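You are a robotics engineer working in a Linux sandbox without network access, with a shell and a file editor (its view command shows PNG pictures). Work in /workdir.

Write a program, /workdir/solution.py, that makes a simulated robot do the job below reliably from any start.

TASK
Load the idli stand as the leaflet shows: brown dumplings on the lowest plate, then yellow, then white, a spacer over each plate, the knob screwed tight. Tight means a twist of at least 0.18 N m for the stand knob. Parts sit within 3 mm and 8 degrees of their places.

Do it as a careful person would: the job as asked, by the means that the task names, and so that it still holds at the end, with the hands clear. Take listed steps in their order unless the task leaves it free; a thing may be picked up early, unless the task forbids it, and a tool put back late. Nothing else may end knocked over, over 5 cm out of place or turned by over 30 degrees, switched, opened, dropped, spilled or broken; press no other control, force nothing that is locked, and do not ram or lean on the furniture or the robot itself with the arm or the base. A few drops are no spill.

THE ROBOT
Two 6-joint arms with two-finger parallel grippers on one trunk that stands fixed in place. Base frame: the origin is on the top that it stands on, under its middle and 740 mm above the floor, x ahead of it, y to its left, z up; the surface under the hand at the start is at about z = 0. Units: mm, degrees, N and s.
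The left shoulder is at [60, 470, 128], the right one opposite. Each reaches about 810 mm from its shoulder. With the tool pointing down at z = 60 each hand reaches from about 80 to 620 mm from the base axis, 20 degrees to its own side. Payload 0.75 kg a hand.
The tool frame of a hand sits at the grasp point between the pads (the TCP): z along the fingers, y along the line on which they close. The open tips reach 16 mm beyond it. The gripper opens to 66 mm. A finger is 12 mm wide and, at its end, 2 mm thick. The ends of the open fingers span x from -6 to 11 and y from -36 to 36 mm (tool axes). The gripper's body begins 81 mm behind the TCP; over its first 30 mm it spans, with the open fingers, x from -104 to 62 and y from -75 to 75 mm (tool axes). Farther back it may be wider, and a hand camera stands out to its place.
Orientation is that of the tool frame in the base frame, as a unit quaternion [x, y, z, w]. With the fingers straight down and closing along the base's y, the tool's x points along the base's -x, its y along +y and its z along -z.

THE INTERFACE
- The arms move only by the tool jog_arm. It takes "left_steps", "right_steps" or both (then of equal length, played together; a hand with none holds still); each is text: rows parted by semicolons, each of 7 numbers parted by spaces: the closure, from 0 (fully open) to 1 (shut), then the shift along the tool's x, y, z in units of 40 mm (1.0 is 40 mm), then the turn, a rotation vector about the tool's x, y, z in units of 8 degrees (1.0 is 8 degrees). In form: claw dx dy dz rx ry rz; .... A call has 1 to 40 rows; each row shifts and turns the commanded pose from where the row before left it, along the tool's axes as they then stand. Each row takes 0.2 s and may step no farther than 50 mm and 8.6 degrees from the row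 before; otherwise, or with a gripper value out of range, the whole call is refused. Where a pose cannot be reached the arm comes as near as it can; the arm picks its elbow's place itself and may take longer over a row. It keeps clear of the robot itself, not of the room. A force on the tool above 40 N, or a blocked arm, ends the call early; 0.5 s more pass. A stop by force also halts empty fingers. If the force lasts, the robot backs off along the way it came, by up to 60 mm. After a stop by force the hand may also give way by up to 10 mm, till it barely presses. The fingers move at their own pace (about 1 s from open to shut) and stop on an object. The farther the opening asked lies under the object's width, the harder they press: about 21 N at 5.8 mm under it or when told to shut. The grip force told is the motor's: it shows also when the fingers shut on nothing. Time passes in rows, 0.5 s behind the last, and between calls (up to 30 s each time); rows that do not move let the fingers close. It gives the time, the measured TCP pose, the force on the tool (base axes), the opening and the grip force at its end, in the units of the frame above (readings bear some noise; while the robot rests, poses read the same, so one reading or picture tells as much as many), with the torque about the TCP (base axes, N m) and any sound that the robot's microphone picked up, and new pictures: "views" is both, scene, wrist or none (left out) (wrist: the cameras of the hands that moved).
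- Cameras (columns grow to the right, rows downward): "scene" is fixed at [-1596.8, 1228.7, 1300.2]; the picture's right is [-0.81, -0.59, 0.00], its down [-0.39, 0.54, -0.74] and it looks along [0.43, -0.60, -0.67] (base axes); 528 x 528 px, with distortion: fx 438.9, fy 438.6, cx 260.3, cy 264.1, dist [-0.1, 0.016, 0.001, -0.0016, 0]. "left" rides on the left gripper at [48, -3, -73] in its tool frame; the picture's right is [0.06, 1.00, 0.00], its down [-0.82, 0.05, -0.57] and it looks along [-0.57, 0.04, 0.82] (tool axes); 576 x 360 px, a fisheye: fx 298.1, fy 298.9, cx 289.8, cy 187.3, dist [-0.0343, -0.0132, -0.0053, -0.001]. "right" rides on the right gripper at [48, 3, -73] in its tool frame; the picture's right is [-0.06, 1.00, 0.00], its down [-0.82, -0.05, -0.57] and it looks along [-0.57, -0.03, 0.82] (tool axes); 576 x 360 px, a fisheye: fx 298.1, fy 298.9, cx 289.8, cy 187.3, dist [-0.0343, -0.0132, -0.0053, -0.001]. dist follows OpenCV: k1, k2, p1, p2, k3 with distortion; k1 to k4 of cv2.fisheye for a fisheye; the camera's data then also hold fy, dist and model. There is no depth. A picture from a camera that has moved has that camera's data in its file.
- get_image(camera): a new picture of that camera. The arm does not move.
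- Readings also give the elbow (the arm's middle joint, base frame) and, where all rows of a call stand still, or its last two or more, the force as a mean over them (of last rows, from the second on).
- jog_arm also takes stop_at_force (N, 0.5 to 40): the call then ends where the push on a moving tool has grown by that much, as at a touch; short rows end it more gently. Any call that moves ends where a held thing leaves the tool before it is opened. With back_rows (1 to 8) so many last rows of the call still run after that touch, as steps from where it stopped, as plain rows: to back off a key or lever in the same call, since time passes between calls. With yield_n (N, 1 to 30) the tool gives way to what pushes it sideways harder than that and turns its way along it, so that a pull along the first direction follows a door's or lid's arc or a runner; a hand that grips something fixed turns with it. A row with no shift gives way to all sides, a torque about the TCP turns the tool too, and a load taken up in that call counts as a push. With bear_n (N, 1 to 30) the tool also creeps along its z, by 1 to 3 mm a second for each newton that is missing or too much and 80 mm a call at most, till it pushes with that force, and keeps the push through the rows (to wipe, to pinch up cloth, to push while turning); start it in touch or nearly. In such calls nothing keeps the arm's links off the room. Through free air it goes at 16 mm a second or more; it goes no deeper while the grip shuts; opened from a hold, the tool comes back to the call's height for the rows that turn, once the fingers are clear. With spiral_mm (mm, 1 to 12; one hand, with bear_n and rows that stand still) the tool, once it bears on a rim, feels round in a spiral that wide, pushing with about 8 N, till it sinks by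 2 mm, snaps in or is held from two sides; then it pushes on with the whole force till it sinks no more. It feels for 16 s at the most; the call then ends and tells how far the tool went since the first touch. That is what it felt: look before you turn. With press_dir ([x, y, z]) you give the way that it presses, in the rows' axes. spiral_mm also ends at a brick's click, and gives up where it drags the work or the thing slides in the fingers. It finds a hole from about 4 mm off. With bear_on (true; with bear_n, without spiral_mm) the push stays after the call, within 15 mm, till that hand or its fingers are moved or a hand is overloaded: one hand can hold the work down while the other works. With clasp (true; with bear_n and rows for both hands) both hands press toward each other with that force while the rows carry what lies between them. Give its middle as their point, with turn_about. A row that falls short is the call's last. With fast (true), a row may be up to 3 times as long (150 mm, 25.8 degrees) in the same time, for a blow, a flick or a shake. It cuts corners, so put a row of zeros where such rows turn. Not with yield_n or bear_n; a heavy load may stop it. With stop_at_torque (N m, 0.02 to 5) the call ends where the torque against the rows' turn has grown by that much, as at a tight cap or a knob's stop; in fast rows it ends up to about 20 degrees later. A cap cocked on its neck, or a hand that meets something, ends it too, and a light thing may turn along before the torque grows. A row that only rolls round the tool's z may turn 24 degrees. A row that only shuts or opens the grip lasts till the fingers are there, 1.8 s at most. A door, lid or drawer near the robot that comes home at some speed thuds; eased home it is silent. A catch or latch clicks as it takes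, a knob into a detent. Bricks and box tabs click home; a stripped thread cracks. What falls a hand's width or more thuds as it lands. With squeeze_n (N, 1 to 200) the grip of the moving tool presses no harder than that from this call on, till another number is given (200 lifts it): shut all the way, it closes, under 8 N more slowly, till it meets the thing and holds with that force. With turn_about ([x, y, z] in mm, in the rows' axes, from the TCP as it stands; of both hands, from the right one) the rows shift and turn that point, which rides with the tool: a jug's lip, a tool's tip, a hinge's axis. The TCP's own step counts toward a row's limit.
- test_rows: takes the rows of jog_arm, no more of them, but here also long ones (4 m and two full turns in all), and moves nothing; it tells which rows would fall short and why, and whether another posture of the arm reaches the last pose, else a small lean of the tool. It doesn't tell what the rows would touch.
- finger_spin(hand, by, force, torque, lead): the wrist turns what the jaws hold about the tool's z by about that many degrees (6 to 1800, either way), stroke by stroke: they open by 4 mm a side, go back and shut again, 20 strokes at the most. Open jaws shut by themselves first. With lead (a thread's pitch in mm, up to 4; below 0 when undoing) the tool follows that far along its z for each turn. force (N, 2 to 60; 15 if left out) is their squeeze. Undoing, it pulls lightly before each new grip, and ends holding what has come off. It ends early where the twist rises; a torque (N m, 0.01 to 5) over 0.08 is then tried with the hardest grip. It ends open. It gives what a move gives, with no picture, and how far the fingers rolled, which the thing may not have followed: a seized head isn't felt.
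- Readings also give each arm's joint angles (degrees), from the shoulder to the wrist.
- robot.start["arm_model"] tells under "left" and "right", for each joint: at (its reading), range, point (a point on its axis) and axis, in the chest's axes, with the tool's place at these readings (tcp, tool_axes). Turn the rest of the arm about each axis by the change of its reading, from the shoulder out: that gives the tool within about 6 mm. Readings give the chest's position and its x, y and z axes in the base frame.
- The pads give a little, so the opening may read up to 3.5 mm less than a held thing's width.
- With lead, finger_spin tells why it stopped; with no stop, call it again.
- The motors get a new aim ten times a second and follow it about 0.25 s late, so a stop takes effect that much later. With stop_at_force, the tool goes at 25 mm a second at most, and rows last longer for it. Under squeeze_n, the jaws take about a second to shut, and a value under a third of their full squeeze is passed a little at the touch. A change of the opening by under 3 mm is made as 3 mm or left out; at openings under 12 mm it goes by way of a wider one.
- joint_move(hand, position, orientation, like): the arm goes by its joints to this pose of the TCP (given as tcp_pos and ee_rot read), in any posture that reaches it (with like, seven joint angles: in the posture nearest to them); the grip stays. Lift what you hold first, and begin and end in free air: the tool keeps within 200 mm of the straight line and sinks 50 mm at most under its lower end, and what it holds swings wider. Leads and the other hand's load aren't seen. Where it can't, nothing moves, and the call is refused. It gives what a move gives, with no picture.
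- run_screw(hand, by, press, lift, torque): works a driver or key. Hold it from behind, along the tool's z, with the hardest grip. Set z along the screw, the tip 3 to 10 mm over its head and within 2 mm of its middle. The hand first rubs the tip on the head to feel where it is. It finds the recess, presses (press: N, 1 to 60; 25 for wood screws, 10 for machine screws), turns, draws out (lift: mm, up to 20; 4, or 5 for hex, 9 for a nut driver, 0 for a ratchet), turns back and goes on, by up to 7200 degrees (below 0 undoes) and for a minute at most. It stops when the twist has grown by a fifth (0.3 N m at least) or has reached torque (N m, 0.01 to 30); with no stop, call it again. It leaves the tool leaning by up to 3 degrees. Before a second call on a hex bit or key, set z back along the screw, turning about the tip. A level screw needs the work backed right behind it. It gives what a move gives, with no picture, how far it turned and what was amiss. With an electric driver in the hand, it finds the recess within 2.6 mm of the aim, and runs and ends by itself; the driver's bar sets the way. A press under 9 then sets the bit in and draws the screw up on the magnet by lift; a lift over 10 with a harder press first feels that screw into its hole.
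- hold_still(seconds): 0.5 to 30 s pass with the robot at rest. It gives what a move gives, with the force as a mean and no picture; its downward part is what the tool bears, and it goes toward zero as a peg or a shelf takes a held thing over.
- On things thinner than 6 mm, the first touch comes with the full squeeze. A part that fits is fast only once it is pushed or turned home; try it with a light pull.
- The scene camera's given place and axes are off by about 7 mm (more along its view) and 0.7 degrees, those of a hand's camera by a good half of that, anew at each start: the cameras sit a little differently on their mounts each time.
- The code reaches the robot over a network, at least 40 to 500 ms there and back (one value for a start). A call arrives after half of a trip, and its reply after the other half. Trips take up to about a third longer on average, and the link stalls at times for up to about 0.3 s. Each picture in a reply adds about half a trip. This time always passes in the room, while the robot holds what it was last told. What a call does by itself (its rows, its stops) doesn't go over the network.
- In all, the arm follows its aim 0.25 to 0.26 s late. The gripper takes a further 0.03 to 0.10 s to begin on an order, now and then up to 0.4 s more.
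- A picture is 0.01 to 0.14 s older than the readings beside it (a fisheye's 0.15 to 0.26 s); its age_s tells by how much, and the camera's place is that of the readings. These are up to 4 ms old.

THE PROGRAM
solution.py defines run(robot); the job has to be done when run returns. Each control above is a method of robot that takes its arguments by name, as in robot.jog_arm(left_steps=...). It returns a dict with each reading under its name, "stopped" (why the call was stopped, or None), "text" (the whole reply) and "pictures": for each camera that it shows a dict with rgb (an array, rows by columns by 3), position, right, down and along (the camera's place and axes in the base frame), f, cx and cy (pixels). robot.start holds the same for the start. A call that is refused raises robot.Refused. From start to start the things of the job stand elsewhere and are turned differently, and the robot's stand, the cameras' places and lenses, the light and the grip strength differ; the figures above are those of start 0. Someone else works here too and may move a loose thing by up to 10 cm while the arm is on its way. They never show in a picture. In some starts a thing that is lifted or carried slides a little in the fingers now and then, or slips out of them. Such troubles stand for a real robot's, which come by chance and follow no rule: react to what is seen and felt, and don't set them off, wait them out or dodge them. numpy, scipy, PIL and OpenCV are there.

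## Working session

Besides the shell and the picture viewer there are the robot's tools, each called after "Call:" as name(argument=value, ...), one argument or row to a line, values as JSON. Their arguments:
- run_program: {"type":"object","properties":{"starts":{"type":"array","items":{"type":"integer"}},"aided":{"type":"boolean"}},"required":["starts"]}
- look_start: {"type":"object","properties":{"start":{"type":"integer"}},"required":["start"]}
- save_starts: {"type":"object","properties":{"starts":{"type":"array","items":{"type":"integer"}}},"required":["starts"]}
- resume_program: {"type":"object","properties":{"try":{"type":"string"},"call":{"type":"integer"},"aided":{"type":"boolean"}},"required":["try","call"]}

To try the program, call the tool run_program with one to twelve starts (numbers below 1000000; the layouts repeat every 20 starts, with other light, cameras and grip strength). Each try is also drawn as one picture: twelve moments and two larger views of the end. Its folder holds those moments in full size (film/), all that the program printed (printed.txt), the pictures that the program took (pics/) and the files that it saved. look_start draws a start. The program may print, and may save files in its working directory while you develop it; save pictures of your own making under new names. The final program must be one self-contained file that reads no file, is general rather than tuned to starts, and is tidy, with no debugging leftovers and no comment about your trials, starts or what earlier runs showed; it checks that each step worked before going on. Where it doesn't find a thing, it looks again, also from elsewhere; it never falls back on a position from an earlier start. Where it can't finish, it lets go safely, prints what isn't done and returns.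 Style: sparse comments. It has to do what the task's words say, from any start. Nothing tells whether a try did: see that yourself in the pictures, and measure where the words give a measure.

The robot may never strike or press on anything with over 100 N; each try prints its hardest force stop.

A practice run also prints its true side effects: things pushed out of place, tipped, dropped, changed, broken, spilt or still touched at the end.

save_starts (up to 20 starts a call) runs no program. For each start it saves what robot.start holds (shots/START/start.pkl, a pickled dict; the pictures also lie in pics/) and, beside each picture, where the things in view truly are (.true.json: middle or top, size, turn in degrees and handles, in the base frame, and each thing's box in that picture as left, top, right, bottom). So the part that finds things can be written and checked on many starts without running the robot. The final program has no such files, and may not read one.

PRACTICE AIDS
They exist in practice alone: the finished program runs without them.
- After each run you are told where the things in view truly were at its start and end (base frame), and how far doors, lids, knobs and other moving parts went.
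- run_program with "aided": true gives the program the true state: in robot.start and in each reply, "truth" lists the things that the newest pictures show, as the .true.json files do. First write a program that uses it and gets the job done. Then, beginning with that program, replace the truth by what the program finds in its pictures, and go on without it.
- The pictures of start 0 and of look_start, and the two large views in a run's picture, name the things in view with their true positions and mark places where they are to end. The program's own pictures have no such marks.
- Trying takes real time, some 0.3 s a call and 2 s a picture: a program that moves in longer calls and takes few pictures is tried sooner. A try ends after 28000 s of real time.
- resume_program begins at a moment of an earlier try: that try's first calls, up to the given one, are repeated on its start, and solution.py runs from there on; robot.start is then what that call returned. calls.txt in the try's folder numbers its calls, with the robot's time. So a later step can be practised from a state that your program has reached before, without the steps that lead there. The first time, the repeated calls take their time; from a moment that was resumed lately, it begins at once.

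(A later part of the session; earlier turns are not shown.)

```bash
cd /workdir; cat src/i_hand.py
```

```text
# ---------------------------------------------------------------- taking and leaving

TIPPING = np.array([-46, -38, -20, 0, 20, 38, 45, 52])
CLEAR_HEIGHT = 220.0


class Hands(Bench):
    """Picks things up, sets them down, stands fallen ones up and gets the hands free after a setback."""

    def refind(self, view, thing):
        """A thing as a close view shows it, or None."""
        found = fit_outline(view, thing, [2, 2, 0, 0, 0, 2 if thing.kind == "plate" else 8 * (thing.kind == "knob" or thing.lying)])
        dbg('refind', thing.kind, found.p - thing.p, found.score, found.seen, tr(found))
        return found if found.score > 0.45 else None

    def review(self, view, thing):
        """Take a thing's place from the last view before the grip, and make sure that nothing has been put beside it."""
        if thing.kind == "stand":
            rod = fit_outline(view, thing, [1.5, 1.5, 0, 0, 0, 0], [lathe((100, 4), (ROD_TOP, 4))])
            dbg('rod', rod.p - thing.p, rod.score)
            if rod.score < 0.5:
                raise Trouble("the stand is not where it was")
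            return
        found = self.refind(view, thing)
        if not found or norm(found.p - thing.p) > 7:
            self.doubt(thing, "is not where it was")
        thing.p[:2], thing.R = found.p[:2], found.R
        for kind in SMALL if thing.kind in SMALL else ():
            for other in self.strangers(view, kind):
                if norm(other.p - thing.p) < 90:
                    self.doubt(other, "beside it is new there")

    def grasp(self, arm, thing, stance):
        grip = GRIP[thing.kind]
        arm.go(stance, 90)
        arm.settle(1.0)
        arm.grip(0, grip.squeeze)
        dbg('shut', arm.width, arm.miss())
        if not grip.least < arm.width < grip.most:
            arm.grip(grip.wide)
            self.doubt(thing, "was missed by the fingers")
        self.forget(thing)
        arm.hold = Hold(arm, thing)

    def take(self, arm, thing, heading, pitch, lift=45.0):
        self.travel(arm, ahead(grasp_at(thing, heading, pitch), -65), GRIP[thing.kind].wide)
        self.review(arm.look(), thing)
        grasp = grasp_at(thing, heading, pitch)
        self.grasp(arm, thing, grasp)
        arm.go(grasp + lift * RAISE, 80)
        arm.learn(np.abs(arm.way) > 0.9, 0.6)
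        if thing.kind != "stand":
            arm.hold.measure()

    def fetch(self, arm, thing, target, rise, lift=45.0):
        """Pick a thing up in a grip that suits the target; gives the heading for setting it down."""
        heading, then, pitch = self.choose(arm, thing, target, rise)
        if thing.kind == "knob":
            heading += wrap(thing.yaw + 22.5 - heading, 45)
        self.take(arm, thing, heading, pitch, lift)
        return then

    def draw(self, arm, end):
        """Move straight toward a stance, as far as there is room."""
        stances = np.linspace(arm.stance(), end, 15)
        gaps = self.room(arm).clearance(arm, arm.joints(stances), hand_points(arm.width, arm.hold.load if arm.hold else None))
        count = np.argmin(np.r_[gaps[1:] > min(gaps[0], 4) - 2.5, False])
        dbg('draw short', count, gaps) if count < 14 else None
        if count:
            arm.go(stances[count], 80)
            arm.learn(np.abs(arm.way) > 0.9, 0.5)

    def leave(self, arm, things, p=None):
        """Let the held thing join these things, upright at p or else in doubt, and draw the fingers back."""
        thing, now, grip = arm.hold.taken, arm.hold.thing(), GRIP[arm.hold.kind]
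        dbg('leave', thing.kind, now.p - (0 if p is None else p), 'miss', arm.miss(), tr(now))
        thing.p, thing.R = (now.p, now.R) if p is None else (np.array(p, float), turn(2, np.radians(now.yaw)))
        thing.doubtful = p is None
        arm.grip(grip.loose)
        arm.hold = None
        things.append(thing)
        self.draw(arm, ahead(arm.stance(), -grip.approach))

    def set_down(self, arm, place, heading, pitch):
        self.travel(arm, arm.hold.resting(place, heading, pitch) + 30 * RAISE)
        arm.hold.measure()
        arm.go(arm.hold.resting(place, heading, pitch) + 1.5 * RAISE, 45)
        arm.settle(1.5, 1.5)
        self.leave(arm, self.loose)

    def set_stand(self, place, heading):
        arm = self.right
        arm.go(arm.hold.stance(place + 20 * UP, heading), 70)
        arm.settle(2.0)
        arm.go(arm.hold.stance(place - 5 * UP, heading), 30)
        self.leave(arm, self.stack, place)

    def vacancies(self, arm, thing, pitches):
        """The places on the tray that have fallen free, and the merits of the grips there."""
        kinds = [thing.kind] + ["dumpling"] * (thing.kind in SMALL)
        places = [Thing(thing.kind, place.p) for place in self.places if place.kind in kinds]
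        others = np.array([post for other in self.loose + self.stack if other is not thing for post in posts_of(other)])
        places = [place for place in places if (norm(others[:, :2] - place.p[:2], axis=1) - others[:, 2]).min() > POST[thing.kind][0][0] + 3]
        if not places:
            raise Trouble("there is no free place for the %s" % thing.kind)
        return [place.p for place in places], np.array([self.merits(arm, place, [thing], 35, pitches) for place in places])

    def threaded(self, hold):
        p = hold.thing().p
        return self.off_axis(p) < 6 and p[2] < ROD_TOP

    def put_back(self, arm):
        hold = arm.hold
        if hold.kind == "stand":
            self.set_stand(hold.taken.p, arm.stance()[3])
            return
        if self.threaded(hold):
            arm.go(arm.stance() + (ROD_TOP + 16 - hold.thing().p[2]) * RAISE, 60)
        pitch = np.clip(wrap(hold.stance(UP, 0)[4]), TIPPING[0], TIPPING[-1])
        places, merits = self.vacancies(arm, hold.taken, [pitch])
        k, _, j = best(merits - np.abs(HEADINGS - arm.stance()[3]) / 60)
        if not np.isfinite(merits.max()):
            raise Trouble("the %s can't be put back" % hold.kind)
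        self.set_down(arm, places[k], HEADINGS[j], pitch)

    def stand_up(self, thing):
        """Turn a fallen thing up by taking it from one side and leaving it from the other, or first lay it where that can be done."""
        arm = self.right
        take = self.merits(arm, thing, [thing], 45, TIPPING)
        places, put = self.vacancies(arm, thing, TIPPING)
        off = thing.lean - HEADINGS
        square = np.abs(wrap(off, 180)) < 2.6
        swing = np.cos(np.radians(off))[:, None] * (TIPPING - TIPPING[:, None])[:, None]
        rest = np.abs(thing.tilt - 90 * (thing.tilt > 150) - swing)
        able = square[:, None] & (rest < (33 if thing.kind == "dumpling" else 16))
        total = np.where(able, take[..., None] + put.max((0, 2)) - rest, -np.inf)
        if np.isfinite(total.max()):
            first, i, second = best(total)
            k, j = best(put[:, second] - np.abs(HEADINGS - HEADINGS[i]) / 120)
        else:
            leans = np.arange(0, 360, 5)
            forward_, backward = (np.abs(wrap(HEADINGS - leans[:, None] - half)) < 1 for half in (0, 180))
            later = np.maximum(np.where(forward_, put[:, :1], -np.inf), np.where(backward, put[:, -1:], -np.inf)).max(2)
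            later = later[:, np.round((off[:, None] + HEADINGS) / 5).astype(int) % len(leans)]
            take = take - np.where(square, 0, 5 if thing.kind == "dumpling" else np.inf)
            total = take[:, :, None] + put[:, :, None] + later[:, None] - np.abs(HEADINGS - HEADINGS[:, None]) / 120
            k, first, i, j = best(total)
            second = first
        dbg('stand up', thing.kind, thing.tilt, thing.lean, total.max(), HEADINGS[i], TIPPING[first], places[k], HEADINGS[j], TIPPING[second])
        if not np.isfinite(total.max()):
            raise Trouble("the fallen %s can't be taken" % thing.kind)
        self.take(arm, thing, HEADINGS[i], TIPPING[first])
        self.set_down(arm, places[k], HEADINGS[j], TIPPING[second])

    def recover(self):
        """Get both hands empty and above everything."""
        for arm in (self.right, self.left):
            arm.note(self.robot.hold_still(seconds=1.0))
            if arm.hold and not arm.hold.firm:
                print("The %s slipped out of the fingers." % arm.hold.kind)
                self.hints[arm.hold.kind], arm.hold = arm.hold.thing().p, None
            if arm.hold:
                self.put_back(arm)
            elif arm.closure == 1 and arm.width > 4:
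                arm.grip(arm.width + 14)
            if arm.stance()[2] < CLEAR_HEIGHT - 5:
                self.draw(arm, arm.stance() + (CLEAR_HEIGHT - arm.stance()[2]) * RAISE)

    def retire(self):
        """Park the hands; what one still holds is lowered as far as there is room and let go."""
        for arm in (self.right, self.left):
            with suppress(Trouble, self.robot.Refused):
                self.travel(arm, np.r_[PARK[arm.side][:4], arm.stance()[4] if arm.hold else 0])
            if arm.hold:
                with suppress(Trouble, self.robot.Refused):
                    self.draw(arm, arm.stance() - arm.hold.thing().floor * RAISE)
                with suppress(Trouble, self.robot.Refused):
                    self.leave(arm, self.loose)
```

```bash
cd /workdir; cat src/j_job.py; cat dev/mk.sh dev/x3.py dev/rec.py dev/res.sh dev/xr.py dev/show.sh dev/ed.py
```

```text
# ---------------------------------------------------------------- the job

ORDER = [name for colour in ("brown", "yellow", "white") for name in ("plate", colour, colour, colour, "spacer")] + ["knob"]
FIRST_SEAT, STOREY, KNOB_SEAT = 20.0, 50.0, 170.0
NEAR_ENOUGH = 485.0
KNOB_GRIP = 189.0
# Twists on the knob (N m) at which the free stand turns along and at which the knob is tight with a good margin.
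SNUG, TIGHT = 0.13, 0.35
# The bearing from the rod at which the left hand can press on the top plate.
LAND = 80.0
PROBES = [(0, 0), (0, 0)] + [p[:2] for p in circle(2.2, 0, 4)] + [p[:2] for p in circle(3.5, 0, 6, 30)]
PATIENCE = 18


class Job(Hands):
    def __init__(self, robot):
        super().__init__(robot)
        self.yaw, self.drag, self.tight, self.done = 0.0, 0.0, False, False

    def remaining(self):
        """The parts that have yet to go on, in their order."""
        names = [self.name(thing) for thing in self.stack]
        return [name for k, name in enumerate(ORDER) if ORDER[:k].count(name) >= names.count(name)]

    def seat(self, kind):
        """The height at which the next part of this kind comes to rest on the rod."""
        plates = sum(thing.kind == "plate" for thing in self.stack)
        return {"plate": FIRST_SEAT + STOREY * plates, "spacer": self.top.p[2] + HUB_TOP, "knob": KNOB_SEAT + 7}[kind]

    def bring_stand(self):
        """Set the stand nearer to the right arm if that can't reach all over it."""
        arm, stand = self.right, self.stack[0]
        self.locate(arm)
        if norm((stand.p - SHOULDER["right"])[:2]) < NEAR_ENOUGH and stand.p[0] > 275:
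            return
        grid = np.stack(np.meshgrid(np.arange(100, 500, 4.0), np.arange(-260, 200, 4.0), [0.0]), -1)[:, :, 0]
        free = 4 * ndimage.distance_transform_edt(self.bare(grid))
        far = norm((grid - SHOULDER["right"])[..., :2], axis=-1)
        cost = norm(grid - stand.p, axis=-1) + 8 * np.maximum(far - NEAR_ENOUGH + 15, 0) + 4 * np.maximum(290 - grid[..., 0], 0)
        cost = np.where(free < 61, np.inf, cost + 10 * np.maximum(68 - free, 0) + np.maximum(80 - free, 0))
        place = grid[best(-cost)]
        dbg('place', stand.p, place, far[best(-cost)], free[best(-cost)])
        if np.isfinite(cost.min()) and norm(place - stand.p) > 14:
            self.set_stand(place, self.fetch(arm, stand, Thing("stand", place), 20, lift=28))
            self.locate(arm)

    def best_yaw(self):
        """The first plate's yaw at which the right hand gets best into the wells of the two low plates."""
        angles = np.arange(0, 360, 15)
        wells = [self.axis(FIRST_SEAT + STOREY * storey + 2) + 41 * level(angle + 60 * (1 - storey)) for storey in (0, 1) for angle in angles]
        worst = np.reshape([self.merits(self.right, Thing("dumpling", well), [], 35).max() for well in wells], (6, -1)).min(0)
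        dbg('yaws', worst)
        return angles[(worst - np.abs(wrap(angles[:8], 120)) / 100).argmax()]

    def inspect(self, view):
        """Make sure that the dumplings on the top plate still sit in the middles of their wells."""
        for dumpling in self.filling:
            found = fit_outline(view, dumpling, [2, 2, 0, 0, 0, 0])
            dbg('inspect', found.p - dumpling.p, found.score, found.seen, seated(found, self.top))
            if found.seen > 0.7 and dumpling.troubles < 3 and (found.score < 0.4 or norm(found.p - dumpling.p) > 2.6):
                self.doubt(dumpling, "has shifted in its well")

    # The rod

    def probe(self, arm, tip):
        """Lower the held part gently from over the rod's tip; tells whether the rod went in."""
        arm.go(tip, 50)
        arm.settle(0.7, 1.5)
        tip = arm.stance()
        for depth in (14, 19, 24):
            arm.go(tip - depth * RAISE, 30, free=False)
            dbg('probe', depth, arm.miss(), arm.hold.thing().p[2], tr(arm.hold.thing()), tr(self.stack[0]))
            if arm.hold.thing().p[2] < ROD_TOP - 5:
                return True
            if arm.miss()[2] > 10:
                break
        arm.go(tip + 10 * RAISE, 50)
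        return False

    def find_rod(self, arm, over):
        """Bring the held part on to the rod's tip. over(z) is the stance that holds it on the axis at that height."""
        self.travel(arm, over(ROD_TOP + 16))
        for offset in PROBES:
            arm.hold.measure()
            moved = self.watch(self.other(arm))
            if moved > 25:
                raise Trouble("the stand has been moved")
            if moved > 10 or abs(over(0)[3] - arm.stance()[3]) > 4:
                self.travel(arm, over(ROD_TOP + 16))
            if self.probe(arm, over(ROD_TOP + 5) + [*offset, 0, 0, 0]):
                return
        raise Trouble("the %s doesn't go on the rod" % arm.hold.kind)

    def thread(self, arm, thing, seat):
        """Take a plate or a spacer and slide it down the rod."""
        heading = self.fetch(arm, thing, Thing(thing.kind, self.axis(seat), turn(2, np.radians(self.yaw))), ROD_TOP + 16 - seat)
        hold = arm.hold

        def over(z):
            twist = wrap(self.yaw - hold.thing().yaw + arm.stance()[3] - heading, 120) if thing.kind == "plate" else 0
            return hold.stance(self.axis(z), heading + twist)

        if not self.threaded(hold):
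            self.find_rod(arm, over)
        for z in (max(ROD_TOP - 45, seat), seat):
            arm.go(over(z), 80, free=False)
            dbg('down', arm.miss())
            if arm.miss()[2] > 16:
                raise Trouble("the %s sticks on the rod" % thing.kind)
            hold.measure()
        for _ in range(2):
            gap, twist = hold.thing().p[2] - seat, over(0)[3] - arm.stance()[3]
            if gap > 2 or abs(twist) > 2:
                arm.go(over(seat - min(arm.miss()[2], 10)), 40, free=False)
        self.leave(arm, self.stack, self.axis(seat))

    def on_rod(self, view, thing):
        """A plate, spacer or knob as a view shows it near its supposed place on the rod, or None."""
        if thing.kind == "plate":
            found = fit_holes(view, thing)
            dbg('on rod', *([found.p - thing.p, found.score] if found else []))
            return found if found and found.score > 6 and abs(found.p[2] - thing.p[2]) < 8 else None
        starts = [Thing(thing.kind, thing.p, turn(2, np.radians(yaw))) for yaw in (0, 15, 30)]
        found = max((fit_outline(view, start, [0.8, 0.8, 1.5, 0, 0, 6]) for start in starts), key=lambda fit: fit.score)
        shade = tint(view, patch(view, found.middle, 7))
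        dbg('on rod', thing.kind, found.p - thing.p, found.score, found.seen, found.yaw, shade, tr(found))
        return found if found.score > 0.5 and coloured_like(thing.kind, shade) else None

    def retrieve(self, name):
        """Find a missing thing; one that was lost over the rod may have slid down it."""
        kind = "dumpling" if name in SHADES else name
        if kind != "dumpling" and self.remaining()[:1] == [kind] and kind in self.hints and self.off_axis(self.hints[kind]) < 30:
            thing = Thing(kind, self.axis(self.seat(kind)))
            for heading in (0, 40):
                view = self.look_at(self.arm_for(kind), thing.middle, heading, 12, 210)
                found = view and self.on_rod(view, thing)
                if found:
                    self.stack.append(Thing(kind, thing.p, found.R))
                    return
        self.search(kind)

    # Plates, dumplings and spacers

    def add_plate(self, plate):
        if len(self.stack) == 1:
            self.bring_stand()
        self.inspect(self.prepare(self.left))
        self.yaw = self.top.yaw + 60 if len(self.stack) > 1 else self.best_yaw()
        self.thread(self.left, plate, self.seat("plate"))

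    def check_plate(self):
        """Make sure that the newest plate is down on its seat, and turn it if it isn't staggered as it should be."""
        plate = self.top
        holes = fit_holes(self.prepare(self.right), plate)
        if holes and holes.score > 8 and holes.p[2] > plate.p[2] + 6:
            raise Trouble("the plate is not down on its seat")
        if abs(wrap(plate.yaw - self.yaw, 120)) > 3 and plate.troubles < 5:
            plate.troubles += 1
            self.prepare(self.left)
            self.thread(self.left, plate, plate.p[2])
            self.check_plate()

    def add_dumpling(self, dumpling):
        arm, plate = self.right, self.top
        if not self.filling:
            self.check_plate()
        empty = set(range(3)) - {thing.well for thing in self.filling}
        dumpling.well = max(empty, key=lambda k: norm(plate.at(WELLS[k]) - SHOULDER["right"]))
        well = WELLS[dumpling.well]
        heading = self.fetch(arm, dumpling, Thing("dumpling", plate.at(well)), 35)
        self.travel(arm, arm.hold.stance(plate.at(well) + 32 * UP, heading))
        before = plate.at(well)
        if not self.note_top(arm.hold.measure()):
            self.watch(self.left)
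        if norm(plate.at(well) - before) > 12:
            raise Trouble("the stand has been moved")
        for attempt in range(6):
            arm.go(arm.hold.stance(plate.at(well) + 2 * UP, heading), 45)
            arm.settle(0.7, 2.0)
            pitch = arm.stance()[4]
            self.leave(arm, self.stack, plate.at(well))
            view = arm.look()
            self.note_top(view)
            found = self.refind(view, dumpling)
            if not found:
                self.doubt(dumpling, "is not in its well")
            dbg('RESULT', self.name(dumpling), found.p - dumpling.p, seated(found, plate))
            if norm(found.p - dumpling.p) < 1.5 + 0.18 * attempt:
                return
            if attempt < 5:
                dumpling.p = found.p + UP
                self.grasp(arm, dumpling, grasp_at(dumpling, heading, pitch))
                arm.go(arm.stance() + 14 * RAISE, 45)
        self.doubt(dumpling, "doesn't sit in the middle of its well")

    def add_spacer(self, spacer):
        self.inspect(self.prepare(self.right))
        self.thread(self.right, spacer, self.seat("spacer"))
        if not self.on_rod(self.right.look(), spacer):
            self.forget(spacer)
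            raise Trouble("the spacer is not on its seat")

    # The knob

    def add_knob(self, knob):
        arm = self.right
        self.inspect(self.prepare(arm))
        heading = self.fetch(arm, knob, Thing("knob", self.axis(KNOB_SEAT)), 30)
        self.find_rod(arm, lambda z: arm.hold.stance(self.axis(z), heading))
        arm.roll(135 - np.degrees(arm.goal[5]))
        self.leave(arm, self.stack, self.axis(self.seat("knob")))

    @property
    def knob(self):
        return next(thing for thing in self.stack if thing.kind == "knob")

    def shut_on_knob(self):
        """Grip the knob and bear down on it a little."""
        arm = self.right
        arm.go(np.r_[self.axis(KNOB_GRIP), arm.stance()[3], 0], 70, free=False)
        arm.settle(0.8, 1.5)
        arm.grip(0)
        dbg('knob grip', arm.width, arm.miss(), arm.pose()[0])
        if not GRIP["knob"].least < arm.width < GRIP["knob"].most:
            raise Trouble("the fingers missed the knob")
        arm.go(arm.stance() - 3 * RAISE, 30, free=False)

    def reach_knob(self, roll):
        """Grip the knob on the rod by two flats, with the wrist rolled about this far."""
        arm = self.right
        heading = bearing(self.axis(0) - SHOULDER["right"]) - roll
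        self.travel(arm, np.r_[self.axis(KNOB_GRIP + 50), heading, 0], GRIP["knob"].loose)
        found = self.on_rod(arm.look(), self.knob)
        if not found:
            self.forget(self.knob)
            raise Trouble("the knob is not on the rod")
        heading += wrap(found.yaw + 22.5 - heading, 45)
        arm.go(np.r_[self.axis(KNOB_GRIP + 50), heading, 0], 150)
        self.drag = np.mean([arm.roll(angle) * np.sign(angle) for angle in (8, 8, -8, -8)])
        dbg('friction', self.drag)
        self.shut_on_knob()

    def let_knob_go(self):
        self.right.grip(GRIP["knob"].loose)
        self.right.go(self.right.stance() + 50 * RAISE, 70)

    def run_down(self):
        """Turn the knob, stroke by stroke, till it bears on the spacer."""
        arm = self.right
        self.locate(arm)
        self.reach_knob(-130)
        for _ in range(13):
            for _ in range(3):
                twist = arm.roll(90) - self.drag
                dbg('stroke', twist, arm.miss())
                if twist > SNUG:
                    self.let_knob_go()
                    self.knob.p[2] = KNOB_SEAT
                    return
            arm.grip(GRIP["knob"].loose)
            arm.roll(-270)
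            self.shut_on_knob()
        raise Trouble("the knob doesn't screw down")

    def wrench(self, angle):
        """Turn the gripped knob by small steps, till it is tight or starts to slip; gives the greatest twist."""
        arm, most = self.right, 0.0
        start, width = arm.pose()[0], arm.width
        for _ in range(int(angle / 8)):
            twist = arm.roll(8) - self.drag
            dbg('wrench', twist, arm.width, np.degrees(arm.q[5]), arm.pose()[0] - start)
            if norm(arm.pose()[0] - start) > 3.5 or abs(arm.width - width) > 1.5:
                break
            most = max(most, twist)
            if most > TIGHT:
                break
        return most

    def steady_stand(self):
        """Press the left fingertips on the top plate, between two dumplings."""
        arm, land = self.left, LAND + wrap(self.top.yaw - LAND, 120)
        stance = np.r_[self.top.at(SHEET * UP) + 48 * level(land) - facing(land - 180, 68) @ [8, 0, 16], land - 180, 68]
        self.travel(arm, ahead(stance, -90) + 25 * RAISE, 0)
        arm.go(stance + 12 * RAISE, 60)
        arm.settle(1.5, 3.0)
        arm.go(stance - 30 * RAISE, 25, free=False)
        dbg('press', arm.miss(), arm.reply['left_ft_force'])
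        if arm.miss()[2] < 18:
            raise Trouble("the left hand doesn't bear on the plate")

    def tighten(self):
        """Run the knob down, turn the stand by it till the left hand can steady the top plate, and twist the knob tight."""
        arm, twists = self.right, []
        self.travel(self.left, PARK["left"])
        self.run_down()
        for _ in range(7):
            self.locate(arm)
            spin = (self.top.yaw - LAND + 15) % 120 - 15
            if spin > 15:
                self.reach_knob(-spin / 2)
                self.wrench(spin + 8)
            else:
                self.reach_knob(55)
                self.steady_stand()
                twists.append(self.wrench(160 - np.degrees(arm.goal[5])))
                arm.grip(GRIP["knob"].loose)
                self.left.go(self.left.stance() + 45 * RAISE, 40)
                self.left.go(ahead(self.left.stance(), -90), 90)
            self.let_knob_go()
            if twists and max(twists) > TIGHT - 0.02 * (len(twists) - 1):
                self.tight = True
                return
        raise Trouble("the knob is not tight")

    def check_all(self):
< truncated lines 318-375 >
...ble, ValueError, self.robot.Refused):
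                self.recover()


def run(robot):
    job = Job(robot)
    try:
        job.work()
    finally:
        job.retire()
    if job.done:
        print("The stand is loaded and its knob is tight.")
    else:
        print("Not done: %s." % ", ".join(job.remaining() + ["tightening the knob"] * (not job.tight) + ["the last check"]))
#!/bin/bash
cd /workdir; cat src/*.py dev/rec.py dev/$1.py > solution.py; python3 -m py_compile solution.py && echo built $1
_run = run
def run(robot): dev_run(robot, _run)
import pickle as _pickle, time as _time, traceback as _tb
class Rec:
    def __init__(s, robot):
        s.r = robot; s.start = robot.start; s.Refused = robot.Refused; s.log = [('start', {}, robot.start)]; s.t = 0; s.base = 0; s.truth = robot.start.get('truth')
    def __getattr__(s, n):
        f = getattr(s.r, n)
        def g(**kw):
            d = f(**kw); s.log.append((n, kw, d)); s.t = d.get('t', s.t); s.truth = d.get('truth') or s.truth; return d
        return g
    def save(s): _pickle.dump(s.log, open('log.pkl', 'wb'))
_out = []
def dbg(*a):
    line = ' '.join(np.array2string(np.asarray(x), precision=2, suppress_small=True, max_line_width=200) if isinstance(x, np.ndarray) else ('%.2f' % x if isinstance(x, float) else str(x)) for x in a)
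    _out.append('%3d %6.1f %s' % (len(REC.log) - 1, REC.t, line) if REC else line)
REC = None
def dev_run(robot, fn):
    global REC
    REC = Rec(robot)
    try: fn(REC)
    except Exception: dbg(_tb.format_exc()); print(_tb.format_exc()[-600:])
    finally:
        REC.save(); open('dbg.txt', 'w').write('\n'.join(_out) + '\n')
_MID = {'stand': 92, 'plate': 14, 'spacer': 11, 'knob': 11.5, 'dumpling': 18.7}
_G = [1 + 0j, 0j]
def _kind(t): return next((k for k in ('knob', 'stand', 'plate', 'spacer', 'dumpling') if k in t['name']), None)
def _mine(t):
    c = _G[0] * complex(*t['centre'][:2]) + _G[1]; return np.array([c.real, c.imag, t['centre'][2]])
def gauge(job):
    things = job.loose + job.stack
    REC.log[0][2]['errors'] = {'left': job.left.errors, 'right': job.right.errors}
    first = {}
    for n, kw, d in REC.log:
        for t in d.get('truth') or []: first[(t['name'], tuple(t['centre']))] = t
    A = []
    for th in things:
        T = [t for t in first.values() if _kind(t) == th.kind]
        if T:
            t = min(T, key=lambda t: norm(np.array(t['centre'][:2]) - th.p[:2]))
            if norm(np.array(t['centre'][:2]) - th.p[:2]) < 14: A.append((complex(*t['centre'][:2]), complex(*th.p[:2])))
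    if len(A) > 3:
        A = np.array(A); _G[:] = np.linalg.lstsq(np.c_[A[:, 0], np.ones(len(A))], A[:, 1], rcond=None)[0]
    dbg('survey', {k: sum(t.kind == k for t in things) for k in _MID}, 'matched', len(A), 'cast', job.cast)
def tr(thing):
    T = [t for t in REC.truth or [] if _kind(t) == thing.kind]
    c = thing.at([0, 0, _MID[thing.kind]])
    if not T: return 'T?'
    t = min(T, key=lambda t: norm(_mine(t) - c)); e = _mine(t) - c
    yaw = ' y%.0f' % wrap(t['yaw'] + 90 - thing.yaw + np.degrees(np.angle(_G[0])), 120) if thing.kind == 'plate' else ''
    return 'T(%.1f %.1f %.1f%s t%d)' % (*e, yaw, t['tilt']) if norm(e) < 130 else 'T?'
def seated(d, plate):
    try:
        T = REC.truth
        D = min((t for t in T if 'dumpl' in t['name']), key=lambda t: norm(np.array(t['centre']) - d.p - [0, 0, 19]))
        P = min((t for t in T if 'plate' in t['name']), key=lambda t: norm(np.array(t['centre']) - plate.p - [0, 0, 14]))
        W = np.array(P['centre']) + WELLS @ turn(2, np.radians(P['yaw'] + 90)).T
        e = min((np.array(D['centre']) - w for w in W), key=norm)
        return '%s off %.1f %.1f z %d tilt %d' % (D['name'][:5], e[0], e[1], D['centre'][2], D['tilt'])
    except Exception: return '?'
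_snaps = {}
def _plain(t): return t and dict(vars(t))
def _thing(d):
    if not d: return None
    t = Thing(d['kind'], d['p']); vars(t).update(d); return t
def snap(job):
    if job.left.hold or job.right.hold or not job.places: return
    state = {k: v for k, v in vars(job).items() if k not in ('robot', 'left', 'right', 'views', 'loose', 'stack', 'places', 'dismissed')}
    _snaps[len(REC.log) - 1 + REC.base] = _pickle.dumps(dict(state=state, G=list(_G), loose=[_plain(t) for t in job.loose], stack=[_plain(t) for t in job.stack], places=[_plain(t) for t in job.places],
        arms={a.side: {k: getattr(a, k) for k in ('errors', 'closure', 'command', 'goal', 'way')} for a in (job.left, job.right)}))
    dbg('SNAP', len(REC.log) - 1 + REC.base, len(job.stack))
    _pickle.dump(_snaps, open('snaps.pkl', 'wb'))
def restore(robot, blob, base):
    import base64
    s = _pickle.loads(base64.b64decode(blob)); job = Job(robot); vars(job).update(s['state']); _G[:] = s['G']; REC.base = base
    job.loose, job.stack, job.places = ([_thing(d) for d in s[k]] for k in ('loose', 'stack', 'places'))
    for a in (job.left, job.right): vars(a).update(s['arms'][a.side])
    REC.log[0][2]['errors'] = {'left': job.left.errors, 'right': job.right.errors}
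    return job

def knobs():
    if not REC.truth: return ""
    d = REC.r.get_image(camera='scene'); REC.log.append(('get_image', {}, {'truth': d.get('truth')}))
    return [(t['name'][5:10], t['centre'], t['yaw'], t['tilt']) for t in d.get('truth') or [] if 'stand' in t['name'] or 'plate' in t['name'] and t['centre'][2] > 120] if REC.truth else ''
#!/bin/bash
# res.sh RUN CALL 'python code using job'
cd /workdir; python3 - "$@" <<'P'
import sys,pickle,base64
run,call=sys.argv[1],int(sys.argv[2]); code=sys.argv[3] if len(sys.argv)>3 else 'job.work(); job.retire()'
blob=base64.b64encode(pickle.load(open(f'runs/{run}/snaps.pkl','rb'))[call]).decode()
body='\n'.join('    '+l for l in code.split('\n'))
open('dev/xr.py','w').write(f'def _go(r):\n    job = restore(r, "{blob}", {call})\n{body}\ndef run(robot): dev_run(robot, _go)\n')
P
dev/mk.sh xr
def _go(r):
    job = restore(r, "gASVLBkAAAAAAAB9lCiMBXN0YXRllH2UKIwHbGVhZmxldJSMFm51bXB5Ll9jb3JlLm11bHRpYXJyYXmUjAZzY2FsYXKUk5SMBW51bXB5lIwFZHR5cGWUk5SMAmY4lImIh5RSlChLA4wBPJROTk5K/////0r/////SwB0lGJDCBhtMbKrCX1AlIaUUpSMBnNoYWRlc5R9lCiMBnllbGxvd5RoBIwMX3JlY29uc3RydWN0lJOUaAeMB25kYXJyYXmUk5RLAIWUQwFilIeUUpQoSwFLA4WUaAmMAmY0lImIh5RSlChLA2gNTk5OSv////9K/////0sAdJRiiUMMR6+YQOWZeD7EmGu/lHSUYowFd2hpdGWUaBZoGEsAhZRoGoeUUpQoSwFLA4WUaCCJQwyOx6ZARJmKPedNNL6UdJRijAVicm93bpRoFmgYSwCFlGgah5RSlChLAUsDhZRoIIlDDFaVj0CCBY0+n8+QvpR0lGJ1dYwBR5RdlChoBmgJjANjMTaUiYiHlFKUKEsDaA1OTk5K/////0r/////SwB0lGJDED7OrSKvA/A/FzENrEIQTD+UhpRSlGgGaDZDEMPwc9TRcxfAEIa4zRAk2L+UhpRSlGWMBWxvb3NllF2UjAVzdGFja5RdlCh9lCiMBGtpbmSUjAVzdGFuZJSMAXCUaBZoGEsAhZRoGoeUUpQoSwFLA4WUaAmMAmY4lImIh5RSlChLA2gNTk5OSv////9K/////0sAdJRiiUMYtOyPZrYQckAEcuCIoC49wAAAAAAAAAAAlHSUYowFc2NvcmWURwAAAAAAAAAAjAFSlGgWaBhLAIWUaBqHlFKUKEsBSwNLA4aUaEyJQ0gIOi/l1v/vP8xwGTEjpXm/AAAAAAAAAADMcBkxI6V5Pwg6L+XW/+8/AAAAAAAAAAAAAAAAAAAAAAAAAAAAAAAAAAAAAAAA8D+UdJRijAVzaGFkZZRoFmgYSwCFlGgah5RSlChLAUsDhZRoTIlDGAAAAAAAAAAAAAAAAAAAAAAAAAAAAAAAAJR0lGKMBHNlZW6URz/wAAAAAAAAdX2UKGhDjAVwbGF0ZZRoRWgWaBhLAIWUaBqHlFKUKEsBSwOFlGhMiUMY2tiUnXsQckA+aPGgIi09wAAAAAAAADRAlHSUYmhQRwAAAAAAAAAAaFFoFmgYSwCFlGgah5RSlChLAUsDSwOGlGhMiUNIr+4hkqo/7L9SMOghOBHev+T0YnO1y1A/mRzOajcR3j/kRbrNqz/sv9a0soBsRzu/8FREb94HUj+eZxN9B+0dP63kZLf+/+8/lHSUYmhYaBZoGEsAhZRoGoeUUpQoSwFLA4WUaEyJQxgAAAAAAAAAAAAAAAAAAAAAAAAAAAAAAACUdJRiaF9HP/AAAAAAAAB1fZQoaEOMCGR1bXBsaW5nlGhFaBZoGEsAhZRoGoeUUpQoSwFLA4WUaEyJQxjorm9MDgByQNSruDWSlyVAaLT0TgABNUCUdJRiaFBoBmg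MQwgkG33y1/PkP5SGlFKUaFFoFmgYSwCFlGgah5RSlChLAUsDSwOGlGhMiUNITsH+7772679lWaTYOh3fv7LNGKUGqQg/z4nbsOUa3z+MYzBRofTrv9mA9CP73Zg/iMdfDjcYiL/ai6/fCMGVP40SfYiV/e8/lHSUYmhYaBZoGEsAhZRoGoeUUpQoSwFLA4WUaEyJQxgAAAAAAAAAAAAAAAAAAAAAAAAAAAAAAACUdJRiaF9oBmgMQwgAAAAAAADwP5SGlFKUdX2UKGhDaHVoRWgWaBhLAIWUaBqHlFKUKEsBSwOFlGhMiUMYosL6x9NKdEDv4qkYlUFIwF/lxbmJBzZAlHSUYmhQaAZoDEMIONvJKqCM5D+UhpRSlGhRaBZoGEsAhZRoGoeUUpQoSwFLA0sDhpRoTIlDSH35HFr6Aey/cQiyOrf03r+dNj1m8loWv7uqNAa19N4/tr1U2fgB7L8k+QCo18xVP/UyhobfiEe/RJf/7ZNnUj8p5swi/v/vP5R0lGJoWGgWaBhLAIWUaBqHlFKUKEsBSwOFlGhMiUMYAAAAAAAAAAAAAAAAAAAAAAAAAAAAAAAAlHSUYmhfaAZoDEMIAAAAAAAA8D+UhpRSlHV9lChoQ2h1aEVoFmgYSwCFlGgah5RSlChLAUsDhZRoTIlDGM62ywPO0m9A0XpuXEgRSsC35KiK+AQ2QJR0lGJoUGgGaAxDCKxkyXBaOuM/lIaUUpRoUWgWaBhLAIWUaBqHlFKUKEsBSwNLA4aUaEyJQ0i4eb2W30XsvweWSt2q+d2/uDpCGj2Qaz+LuYV9avndP9wgyE7mRey/5n5/aaFVcr/340ysiMN0P737VjwlfWO/UQOBHt//7z+UdJRiaFhoFmgYSwCFlGgah5RSlChLAUsDhZRoTIlDGAAAAAAAAAAAAAAAAAAAAAAAAAAAAAAAAJR0lGJoX2gGaAxDCAAAAAAAAPA/lIaUUpR1fZQoaEOMBnNwYWNlcpRoRWgWaBhLAIWUaBqHlFKUKEsBSwOFlGhMiUMYtOyPZrYQckAEcuCIoC49wAAAAAAAAEhAlHSUYmhQRwAAAAAAAAAAaFFoFmgYSwCFlGgah5RSlChLAUsDSwOGlGhMiUNI4z7d629V4r8n/gnEMzrqvwAAAAAAAAAAJ/4JxDM66j/jPt3rb1XivwAAAAAAAAAAAAAAAAAAAAAAAAAAAAAAAAAAAAAAAPA/lHSUYmhYaBZoGEsAhZRoGoeUUpQoSwFLA4WUaEyJQxgAAAAAAAAAAAAAAAAAAAAAAAAAAAAAAACUdJRiaF9HP/AAAAAAAAB1fZQoaENoYWhFaBZoGEsAhZRoGoeUUpQoSwFLA4WUaEyJQxhFNBMmig5yQBG8/bnIGT3AAAAAAACAUUCUdJRiaFBHAAAAAAAAAABoUWgWaBhLAIWUaBqHlFKUKEsBSwNLA4aUaEyJQ0gIbgbgdderv1yaCUN+8++/Y9a6T7vdgz8n7nDvtvPvP9R3egsP36u/MxUZAxHSd7/d8q67c/J5P2YXhMFNMIM/Pke53Xn/7z+UdJRiaFhoFmgYSwCFlGgah5RSlChLAUsDhZRoTIlDGAAAAAAAAAAAAAAAAAAAAAAAAAAAAAAAAJR0lGJoX0c/8AAAAAAAAHV9lChoQ2h1aEVoFmgYSwCFlGgah5RSlChLAUsDhZRoTIlDGDhT1BkmKHRAS4LVU5FeHMB3PlVzfPVRQJR0lGJoUGgGaAxDCBcLDP2EM+g/lIaUUpRoUWgWaBhLAIWUaBqHlFKUKEsBSwNLA4aUaEyJQ0gWgvQZfsekvyv9uFEu+e+/WtCRlGTlcD92uNl+P/nvP3DltmICx6S/1yMWuZ7nTz/+VGbomGRKvw7Dyj9DC3E/3fndKe3/7z+UdJRiaFhoFmgYSwCFlGgah5RSlChLAUsDhZRoTIlDGAAAAAAAAAAAAAAAAAAAAAAAAAAAAAAAAJR0lGJoX2gGaAxDCAAAAAAAAPA/lIaUUpR1fZQoaENodWhFaBZoGEsAhZRoGoeUUpQoSwFLA4WUaEyJQxhq2hSXMrlvQG/rvVtWKSbAAA5/Za75UUCUdJRiaFBoBmgMQwjQlYLHEbToP5SGlFKUaFFoFmgYSwCFlGgah5RSlChLAUsDSwOGlGhMiUNI9kJrTvL8rb8xH12G7PHvv1y2xyBVzly/4P9Jt+vx7z+f4HrGX/2tv4h8Nhhdj14/VD6JeO4YYL/h1f3McPdavws7TBz5/+8/lHSUYmhYaBZoGEsAhZRoGoeUUpQoSwFLA4WUaEyJQxgAAAAAAAAAAAAAAAAAAAAAAAAAAAAAAACUdJRiaF9oBmgMQwgAAAAAAADwP5SGlFKUdX2UKGhDaHVoRWgWaBhLAIWUaBqHlFKUKEs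BSwOFlGhMiUMYH0EvmrAsckB+i1Tw6SFRwH8X1n3P71FAlHSUYmhQaAZoDEMIQZErg+Kx5z+UhpRSlGhRaBZoGEsAhZRoGoeUUpQoSwFLA0sDhpRoTIlDSFTm0yBqhKu/F9QYzAb077+gp87rmmF3v5dUoBAB9O8/XzhIbol/q7+hqZYI+o56v65LAmeRQ3k/2t4gpj/GeL/dPQW/sf/vP5R0lGJoWGgWaBhLAIWUaBqHlFKUKEsBSwOFlGhMiUMYAAAAAAAAAAAAAAAAAAAAAAAAAAAAAAAAlHSUYmhfaAZoDEMIAAAAAAAA8D+UhpRSlHV9lChoQ2jBaEVoFmgYSwCFlGgah5RSlChLAUsDhZRoTIlDGLTsj2a2EHJABHLgiKAuPcAAAAAAAIBYQJR0lGJoUEcAAAAAAAAAAGhRaBZoGEsAhZRoGoeUUpQoSwFLA0sDhpRoTIlDSPlIw59L4O8/9NkY+zyAtj8AAAAAAAAAAPTZGPs8gLa/+UjDn0vg7z8AAAAAAAAAAAAAAAAAAAAAAAAAAAAAAAAAAAAAAADwP5R0lGJoWGgWaBhLAIWUaBqHlFKUKEsBSwOFlGhMiUMYAAAAAAAAAAAAAAAAAAAAAAAAAAAAAAAAlHSUYmhfRz/wAAAAAAAAdX2UKGhDaGFoRWgWaBhLAIWUaBqHlFKUKEsBSwOFlGgMiUMYP4+QbXUQckAXhJwuGys9wAAAAAAAAF5AlHSUYmhQRwAAAAAAAAAAaFFoFmgYSwCFlGgah5RSlChLAUsDSwOGlGgMiUNIVMoC1SBj7L8yO4CmcIrdv3KDIfZIkFI/rww70WyK3T9xMrk0ImPsv+2D9hF4GFC/NHy2kKnlVz/JIRkn9tY2vwH8UqT9/+8/lHSUYmhYaBZoGEsAhZRoGoeUUpQoSwFLA4WUaEyJQxgAAAAAAAAAAAAAAAAAAAAAAAAAAAAAAACUdJRiaF9HP/AAAAAAAAB1fZQoaENodWhFaBZoGEsAhZRoGoeUUpQoSwFLA4WUaEyJQxjo/8ikaOdxQEDk/VPbUyZAQJ2PXV74XUCUdJRiaFBoBmgMQwjz25jpyOfnP5SGlFKUaFFoFmgYSwCFlGgah5RSlChLAUsDSwOGlGhMiUNIUH6nS3iV7L/kkfTyWMXcv4e/iRV/ynK/vlZcsDe43D81ndTkuYzsvzn38isEV6o/l0ZjIYnfm79CxGMSVnmmP/r3duYQ9e8/lHSUYmhYaBZoGEsAhZRoGoeUUpQoSwFLA4WUaEyJQxgAAAAAAAAAAAAAAAAAAAAAAAAAAAAAAACUdJRiaF9oBmgMQwgAAAAAAADwP5SGlFKUdX2UKGhDaHVoRWgWaBhLAIWUaBqHlFKUKEsBSwOFlGhMiUMY+Eyej0NVdEBpSmMAFelHwHgsyWh9eV5AlHSUYmhQaAZoDEMIsxiXBkXR6D+UhpRSlGhRaBZoGEsAhZRoGoeUUpQoSwFLA0sDhpRoTIlDSJfAeAAOauy/Mghi3GJv3b8sStXFFD5zP4IvaHKrb90/ybbESwVq7L8tpVCdDSBuPwVro7YxUWQ/SNOMRKY5dj8LNGut2v/vP5R0lGJoWGgWaBhLAIWUaBqHlFKUKEsBSwOFlGhMiUMYAAAAAAAAAAAAAAAAAAAAAAAAAAAAAAAAlHSUYmhfaAZoDEMIAAAAAAAA8D+UhpRSlHV9lChoQ2h1aEVoFmgYSwCFlGgah5RSlChLAUsDhZRoTIlDGEEXOmlo2W9A23O9VskRScC9dUqkjWteQJR0lGJoUGgGaAxDCNqADEHnj+Y/lIaUUpRoUWgWaBhLAIWUaBqHlFKUKEsBSwNLA4aUaEyJQ0itzVJTT1nsv3uLpCPNrt2/BwErVT1zgb+7LPGqNa/dP/0ISXCIWey/ITts2nMqUr+/sDGfGtB8v8tfCi/xNXS//aYhlbL/7z+UdJRiaFhoFmgYSwCFlGgah5RSlChLAUsDhZRoTIlDGAAAAAAAAAAAAAAAAAAAAAAAAAAAAAAAAJR0lGJoX2gGaAxDCAAAAAAAAPA/lIaUUpR1fZQoaENowWhFaBZoGEsAhZRoGoeUUpQoSwFLA4WUaEyJQxi07I9mthByQARy4IigLj3AAAAAAACAYkCUdJRiaFBHAAAAAAAAAABoUWgWaBhLAIWUaBqHlFKUKEsBSwNLA4aUaEyJQ0g1eN7Pxv/vP0V+QKa3P36/AAAAAAAAAABFfkCmtz9+PzV43s/G/+8/AAAAAAAAAAAAAAAAAAAAAAAAAAAAAAAAAAAAAAAA8D+UdJRiaFhoFmgYSwCFlGgah5RSlChLAUsDhZRoTIlDGAAAAAAAAAAAAAAAAAAAAAAAAAAAAAAAAJR0lGJoX0c/8AAAAAAAAHV9lChoQ4wEa25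vYpRoRWgWaBhLAIWUaBqHlFKUKEsBSwOFlGgMiUMYtOyPZrYQckAEcuCIoC49wAAAAAAAIGZAlHSUYmhQRwAAAAAAAAAAaFFoFmgYSwCFlGgah5RSlChLAUsDSwOGlGgMiUNIxB+e9ZWJ5r8xHfp8j7fmvwAAAAAAAAAAMR36fI+35j/EH571lYnmvwAAAAAAAAAAAAAAAAAAAAAAAAAAAAAAAAAAAAAAAPA/lHSUYmhYaBZoGEsAhZRoGoeUUpQoSwFLA4WUaEyJQxgAAAAAAAAAAAAAAAAAAAAAAAAAAAAAAACUdJRiaF9HP/AAAAAAAAB1ZYwHd2F0Y2hlZJR9lChoQ2hhaEVoFmgYSwCFlGgah5RSlChLAUsDhZRoTIlDGEIHr0QnCXJAdaZ2NEsTPMAAAAAAAABeQJR0lGJoUGgGaAxDCH3veoAB1uM/lIaUUpRoUWgWaBhLAIWUaBqHlFKUKEsBSwNLA4aUaEyJQ0jO/qfbU3Tsv5immGlhR92/KCsfpmO8dz9NVk2BVEfdPw4ZA2p6dOy/SRbJjz+EX79MfXrGAbZ4P3K6I7H40U4/6cJT6Nj/7z+UdJRiaFhoFmgYSwCFlGgah5RSlChLAUsDhZRoTIlDGAAAAAAAAAAAAAAAAAAAAAAAAAAAAAAAAJR0lGJoX2gGaAxDCAAAAAAAAPA/lIaUUpR1jARhcm1zlH2UKIwEbGVmdJR9lCiMBmVycm9yc5RoFmgYSwCFlGgah5RSlChLAUsihZRoTIlCEAEAAPhM42ZlF9M/4WfYKDE/zr+8iz+ua0/lv5/CNCOvXrK/JODdkIDWWT8GN6g9ftVrv3O1gmph3qa/1wNZh/D4xj9uvPrmHcWSv3/UHBme54+/+Dh4J0VJbj8lmCCgJZ7+P3bb9eE5P3k/wRYpeE109T+Fx+IbAlxJP0427bJqZXA/nwoHyDkOTD+ppqYR/DASwIxiPu4F0Mu/5Vy5tOxR8L/sJ5q1SxnQPxldwLshPNS/YfDE3CX41z+Qes9m2Bm/PzP8yS65CLQ/9vH01pseJECE5X653IoRQHWusYDXPgzANRKSpDVLq7/z32jbei3Rv49zlMLi0qa/C69yOspQ1z9MDUs/DybDv8Kcz7Y7VrA/lHSUYowHY2xvc3VyZZRHAAAAAAAAAACMB2NvbW1hbmSUaBZoGEsAhZRoGoeUUpQoSwFLBoWUaEyJQzBSi2mpid3xv9CCUIPE82U/r0MUcgTD8z/NHF04Dfqkv6zX+EdPhvc/YJeZt72Ttj+UdJRijARnb2FslGgWaBhLAIWUaBqHlFKUKEsBSwaFlGhMiUMwEpsOt2Pt8b/grbYdSliSP7jnhVS0vvM/SADt9JWJpL9Whj3IE533P8tLXvpxE7Y/lHSUYowDd2F5lGgWaBhLAIWUaBqHlFKUKEsBSwaFlGhMiUMwAAAAAAAA8D8AAAAAAADwvwAAAAAAAPC/AAAAAAAA8L8AAAAAAADwPwAAAAAAAPA/lHSUYnWMBXJpZ2h0lH2UKGroAQAAaBZoGEsAhZRoGoeUUpQoSwFLIoWUaEyJQhABAAA5sUPlEYrOv+5w/kQbxas/KtU8ow684D8hlqFKMRm1v/XiqRxKVbq/sgALUnfeZT8pABYipvGUPzY+9UiO1nI/qpIPnaAWqT/XEA6jWyedvxzdFJj0Y0w/wxbnVw98979ce2p7yEufvyQww5stnPY/CbYx28qYRL93ui2UtrKUvzugrZcLyUs/aymDcpsW/b91NwDz99HLP81QZn30UfA/bXUNcz6puD94ouBUS3a0P2vBYujlFsa/FufpF7Ybg7+lcEturEuSvyLIwkghCgXAxOfSorwa/787P+l5iywLQFdSMQCK/nw/ongkxQDIer8WV5Y3mgRVv6WJRAQ+LN8/p4QChZrPtT+XN3sfA9+0P5R0lGJq7wEAAEc/03YfwgiFOmrwAQAAaBZoGEsAhZRoGoeUUpQoSwFLBoWUaAyJQzAI+wJuOf/wP8qr/bkp1OY/47HzSzrW4j8leZVhVFCqPzw02tSnkPw/f786rHLSAkCUdJRiavcBAABoFmgYSwCFlGgah5RSlChLAUsGhZRoDIlDMJBOSMAVFPE/3W0N+XDG5j8azFuMFA3jPww90hlFLKo/6lufDaWU/D9pGbQrStECQJR0lGJq/gEAAGgWaBhLAIWUaBqHlFKUKEsBSwaFlGgMiUMwAAAAAAAA8L8AAAAAAADwPwAAAAAAAPC/7IK7607Q4D8AAAAAAADwP4CPFXggBd8/lHSUYnV1dS4=",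 575)
    job.load()
def run(robot): dev_run(robot, _go)
#!/bin/bash
grep -v -e ' route ' /workdir/runs/$1/dbg.txt | sed 's/np.float64//g; s/array//g; s/  */ /g; s/\[ /[/g; s/ \]/]/g' | sed "s, \.00\?\b,,g" | cut -c1-${2:-190}
def sub(f,*pairs):
    f='/workdir/src/'+f if '/' not in f else f
    s=open(f).read()
    for a,b in zip(pairs[::2],pairs[1::2]):
        assert s.count(a)==1,(f,s.count(a),a)
        s=s.replace(a,b)
    open(f,'w').write(s)
```

```bash
cd /workdir; sed -n 312,378p src/j_job.py
```

```text
            if twists and max(twists) > TIGHT - 0.02 * (len(twists) - 1):
                self.tight = True
                return
        raise Trouble("the knob is not tight")

    def check_all(self):
        self.travel(self.left, PARK["left"])
        self.inspect(self.locate(self.right))
        view = self.look_at(self.right, self.axis(150), 0, 25, 220)
        found = view and self.note_top(view) and self.on_rod(view, self.knob)
        if found and found.p[2] > KNOB_SEAT + 3:
            self.tight = False
            raise Trouble("the knob is not down on its seat")
        self.done = True

    # The whole

    def add(self, name):
        """Put the next part on: of several, one that lies on something first, a fallen or troublesome one last."""
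        thing = min((thing for thing in self.loose if self.name(thing) == name),
                    key=lambda t: (t.floor < TRAY_FLOOR + 8, t.troubles // 2, t.lying, abs(t.p[1])))
        try:
            if thing.lying and thing.kind in SMALL:
                self.stand_up(thing)
            else:
                getattr(self, "add_" + thing.kind)(thing)
        except Trouble:
            thing.troubles += 1
            raise

    def step(self):
        doubtful = [thing for thing in self.loose if thing.doubtful]
        missing = [name for name in NEEDED if self.surplus(name) < 0]
        if not self.places:
            self.survey()
            gauge(self)
        elif doubtful:
            self.examine(doubtful[0])
        elif missing:
            self.retrieve(missing[0])
        elif self.remaining():
            self.add(self.remaining()[0])
        elif not self.tight:
            self.tighten()
        else:
            self.check_all()

    def work(self):
        """Go on, step by step, till the job is done or many steps in a row have brought nothing."""
        most, idle, upset = 0, 0, False
        while not self.done and idle < PATIENCE:
            try:
                if upset:
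                    self.recover()
                upset = False
                snap(self)
                self.step()
            except (Trouble, ValueError, self.robot.Refused) as trouble:
                print("Setback: %s" % trouble)
                dbg('SETBACK', trouble, '' if isinstance(trouble, Trouble) else _tb.format_exc())
                upset = True
            most, idle = max(most, len(self.stack)), 0 if len(self.stack) > most else idle + 1
        if upset:
            with suppress(Trouble, ValueError, self.robot.Refused):
                self.recover()
```

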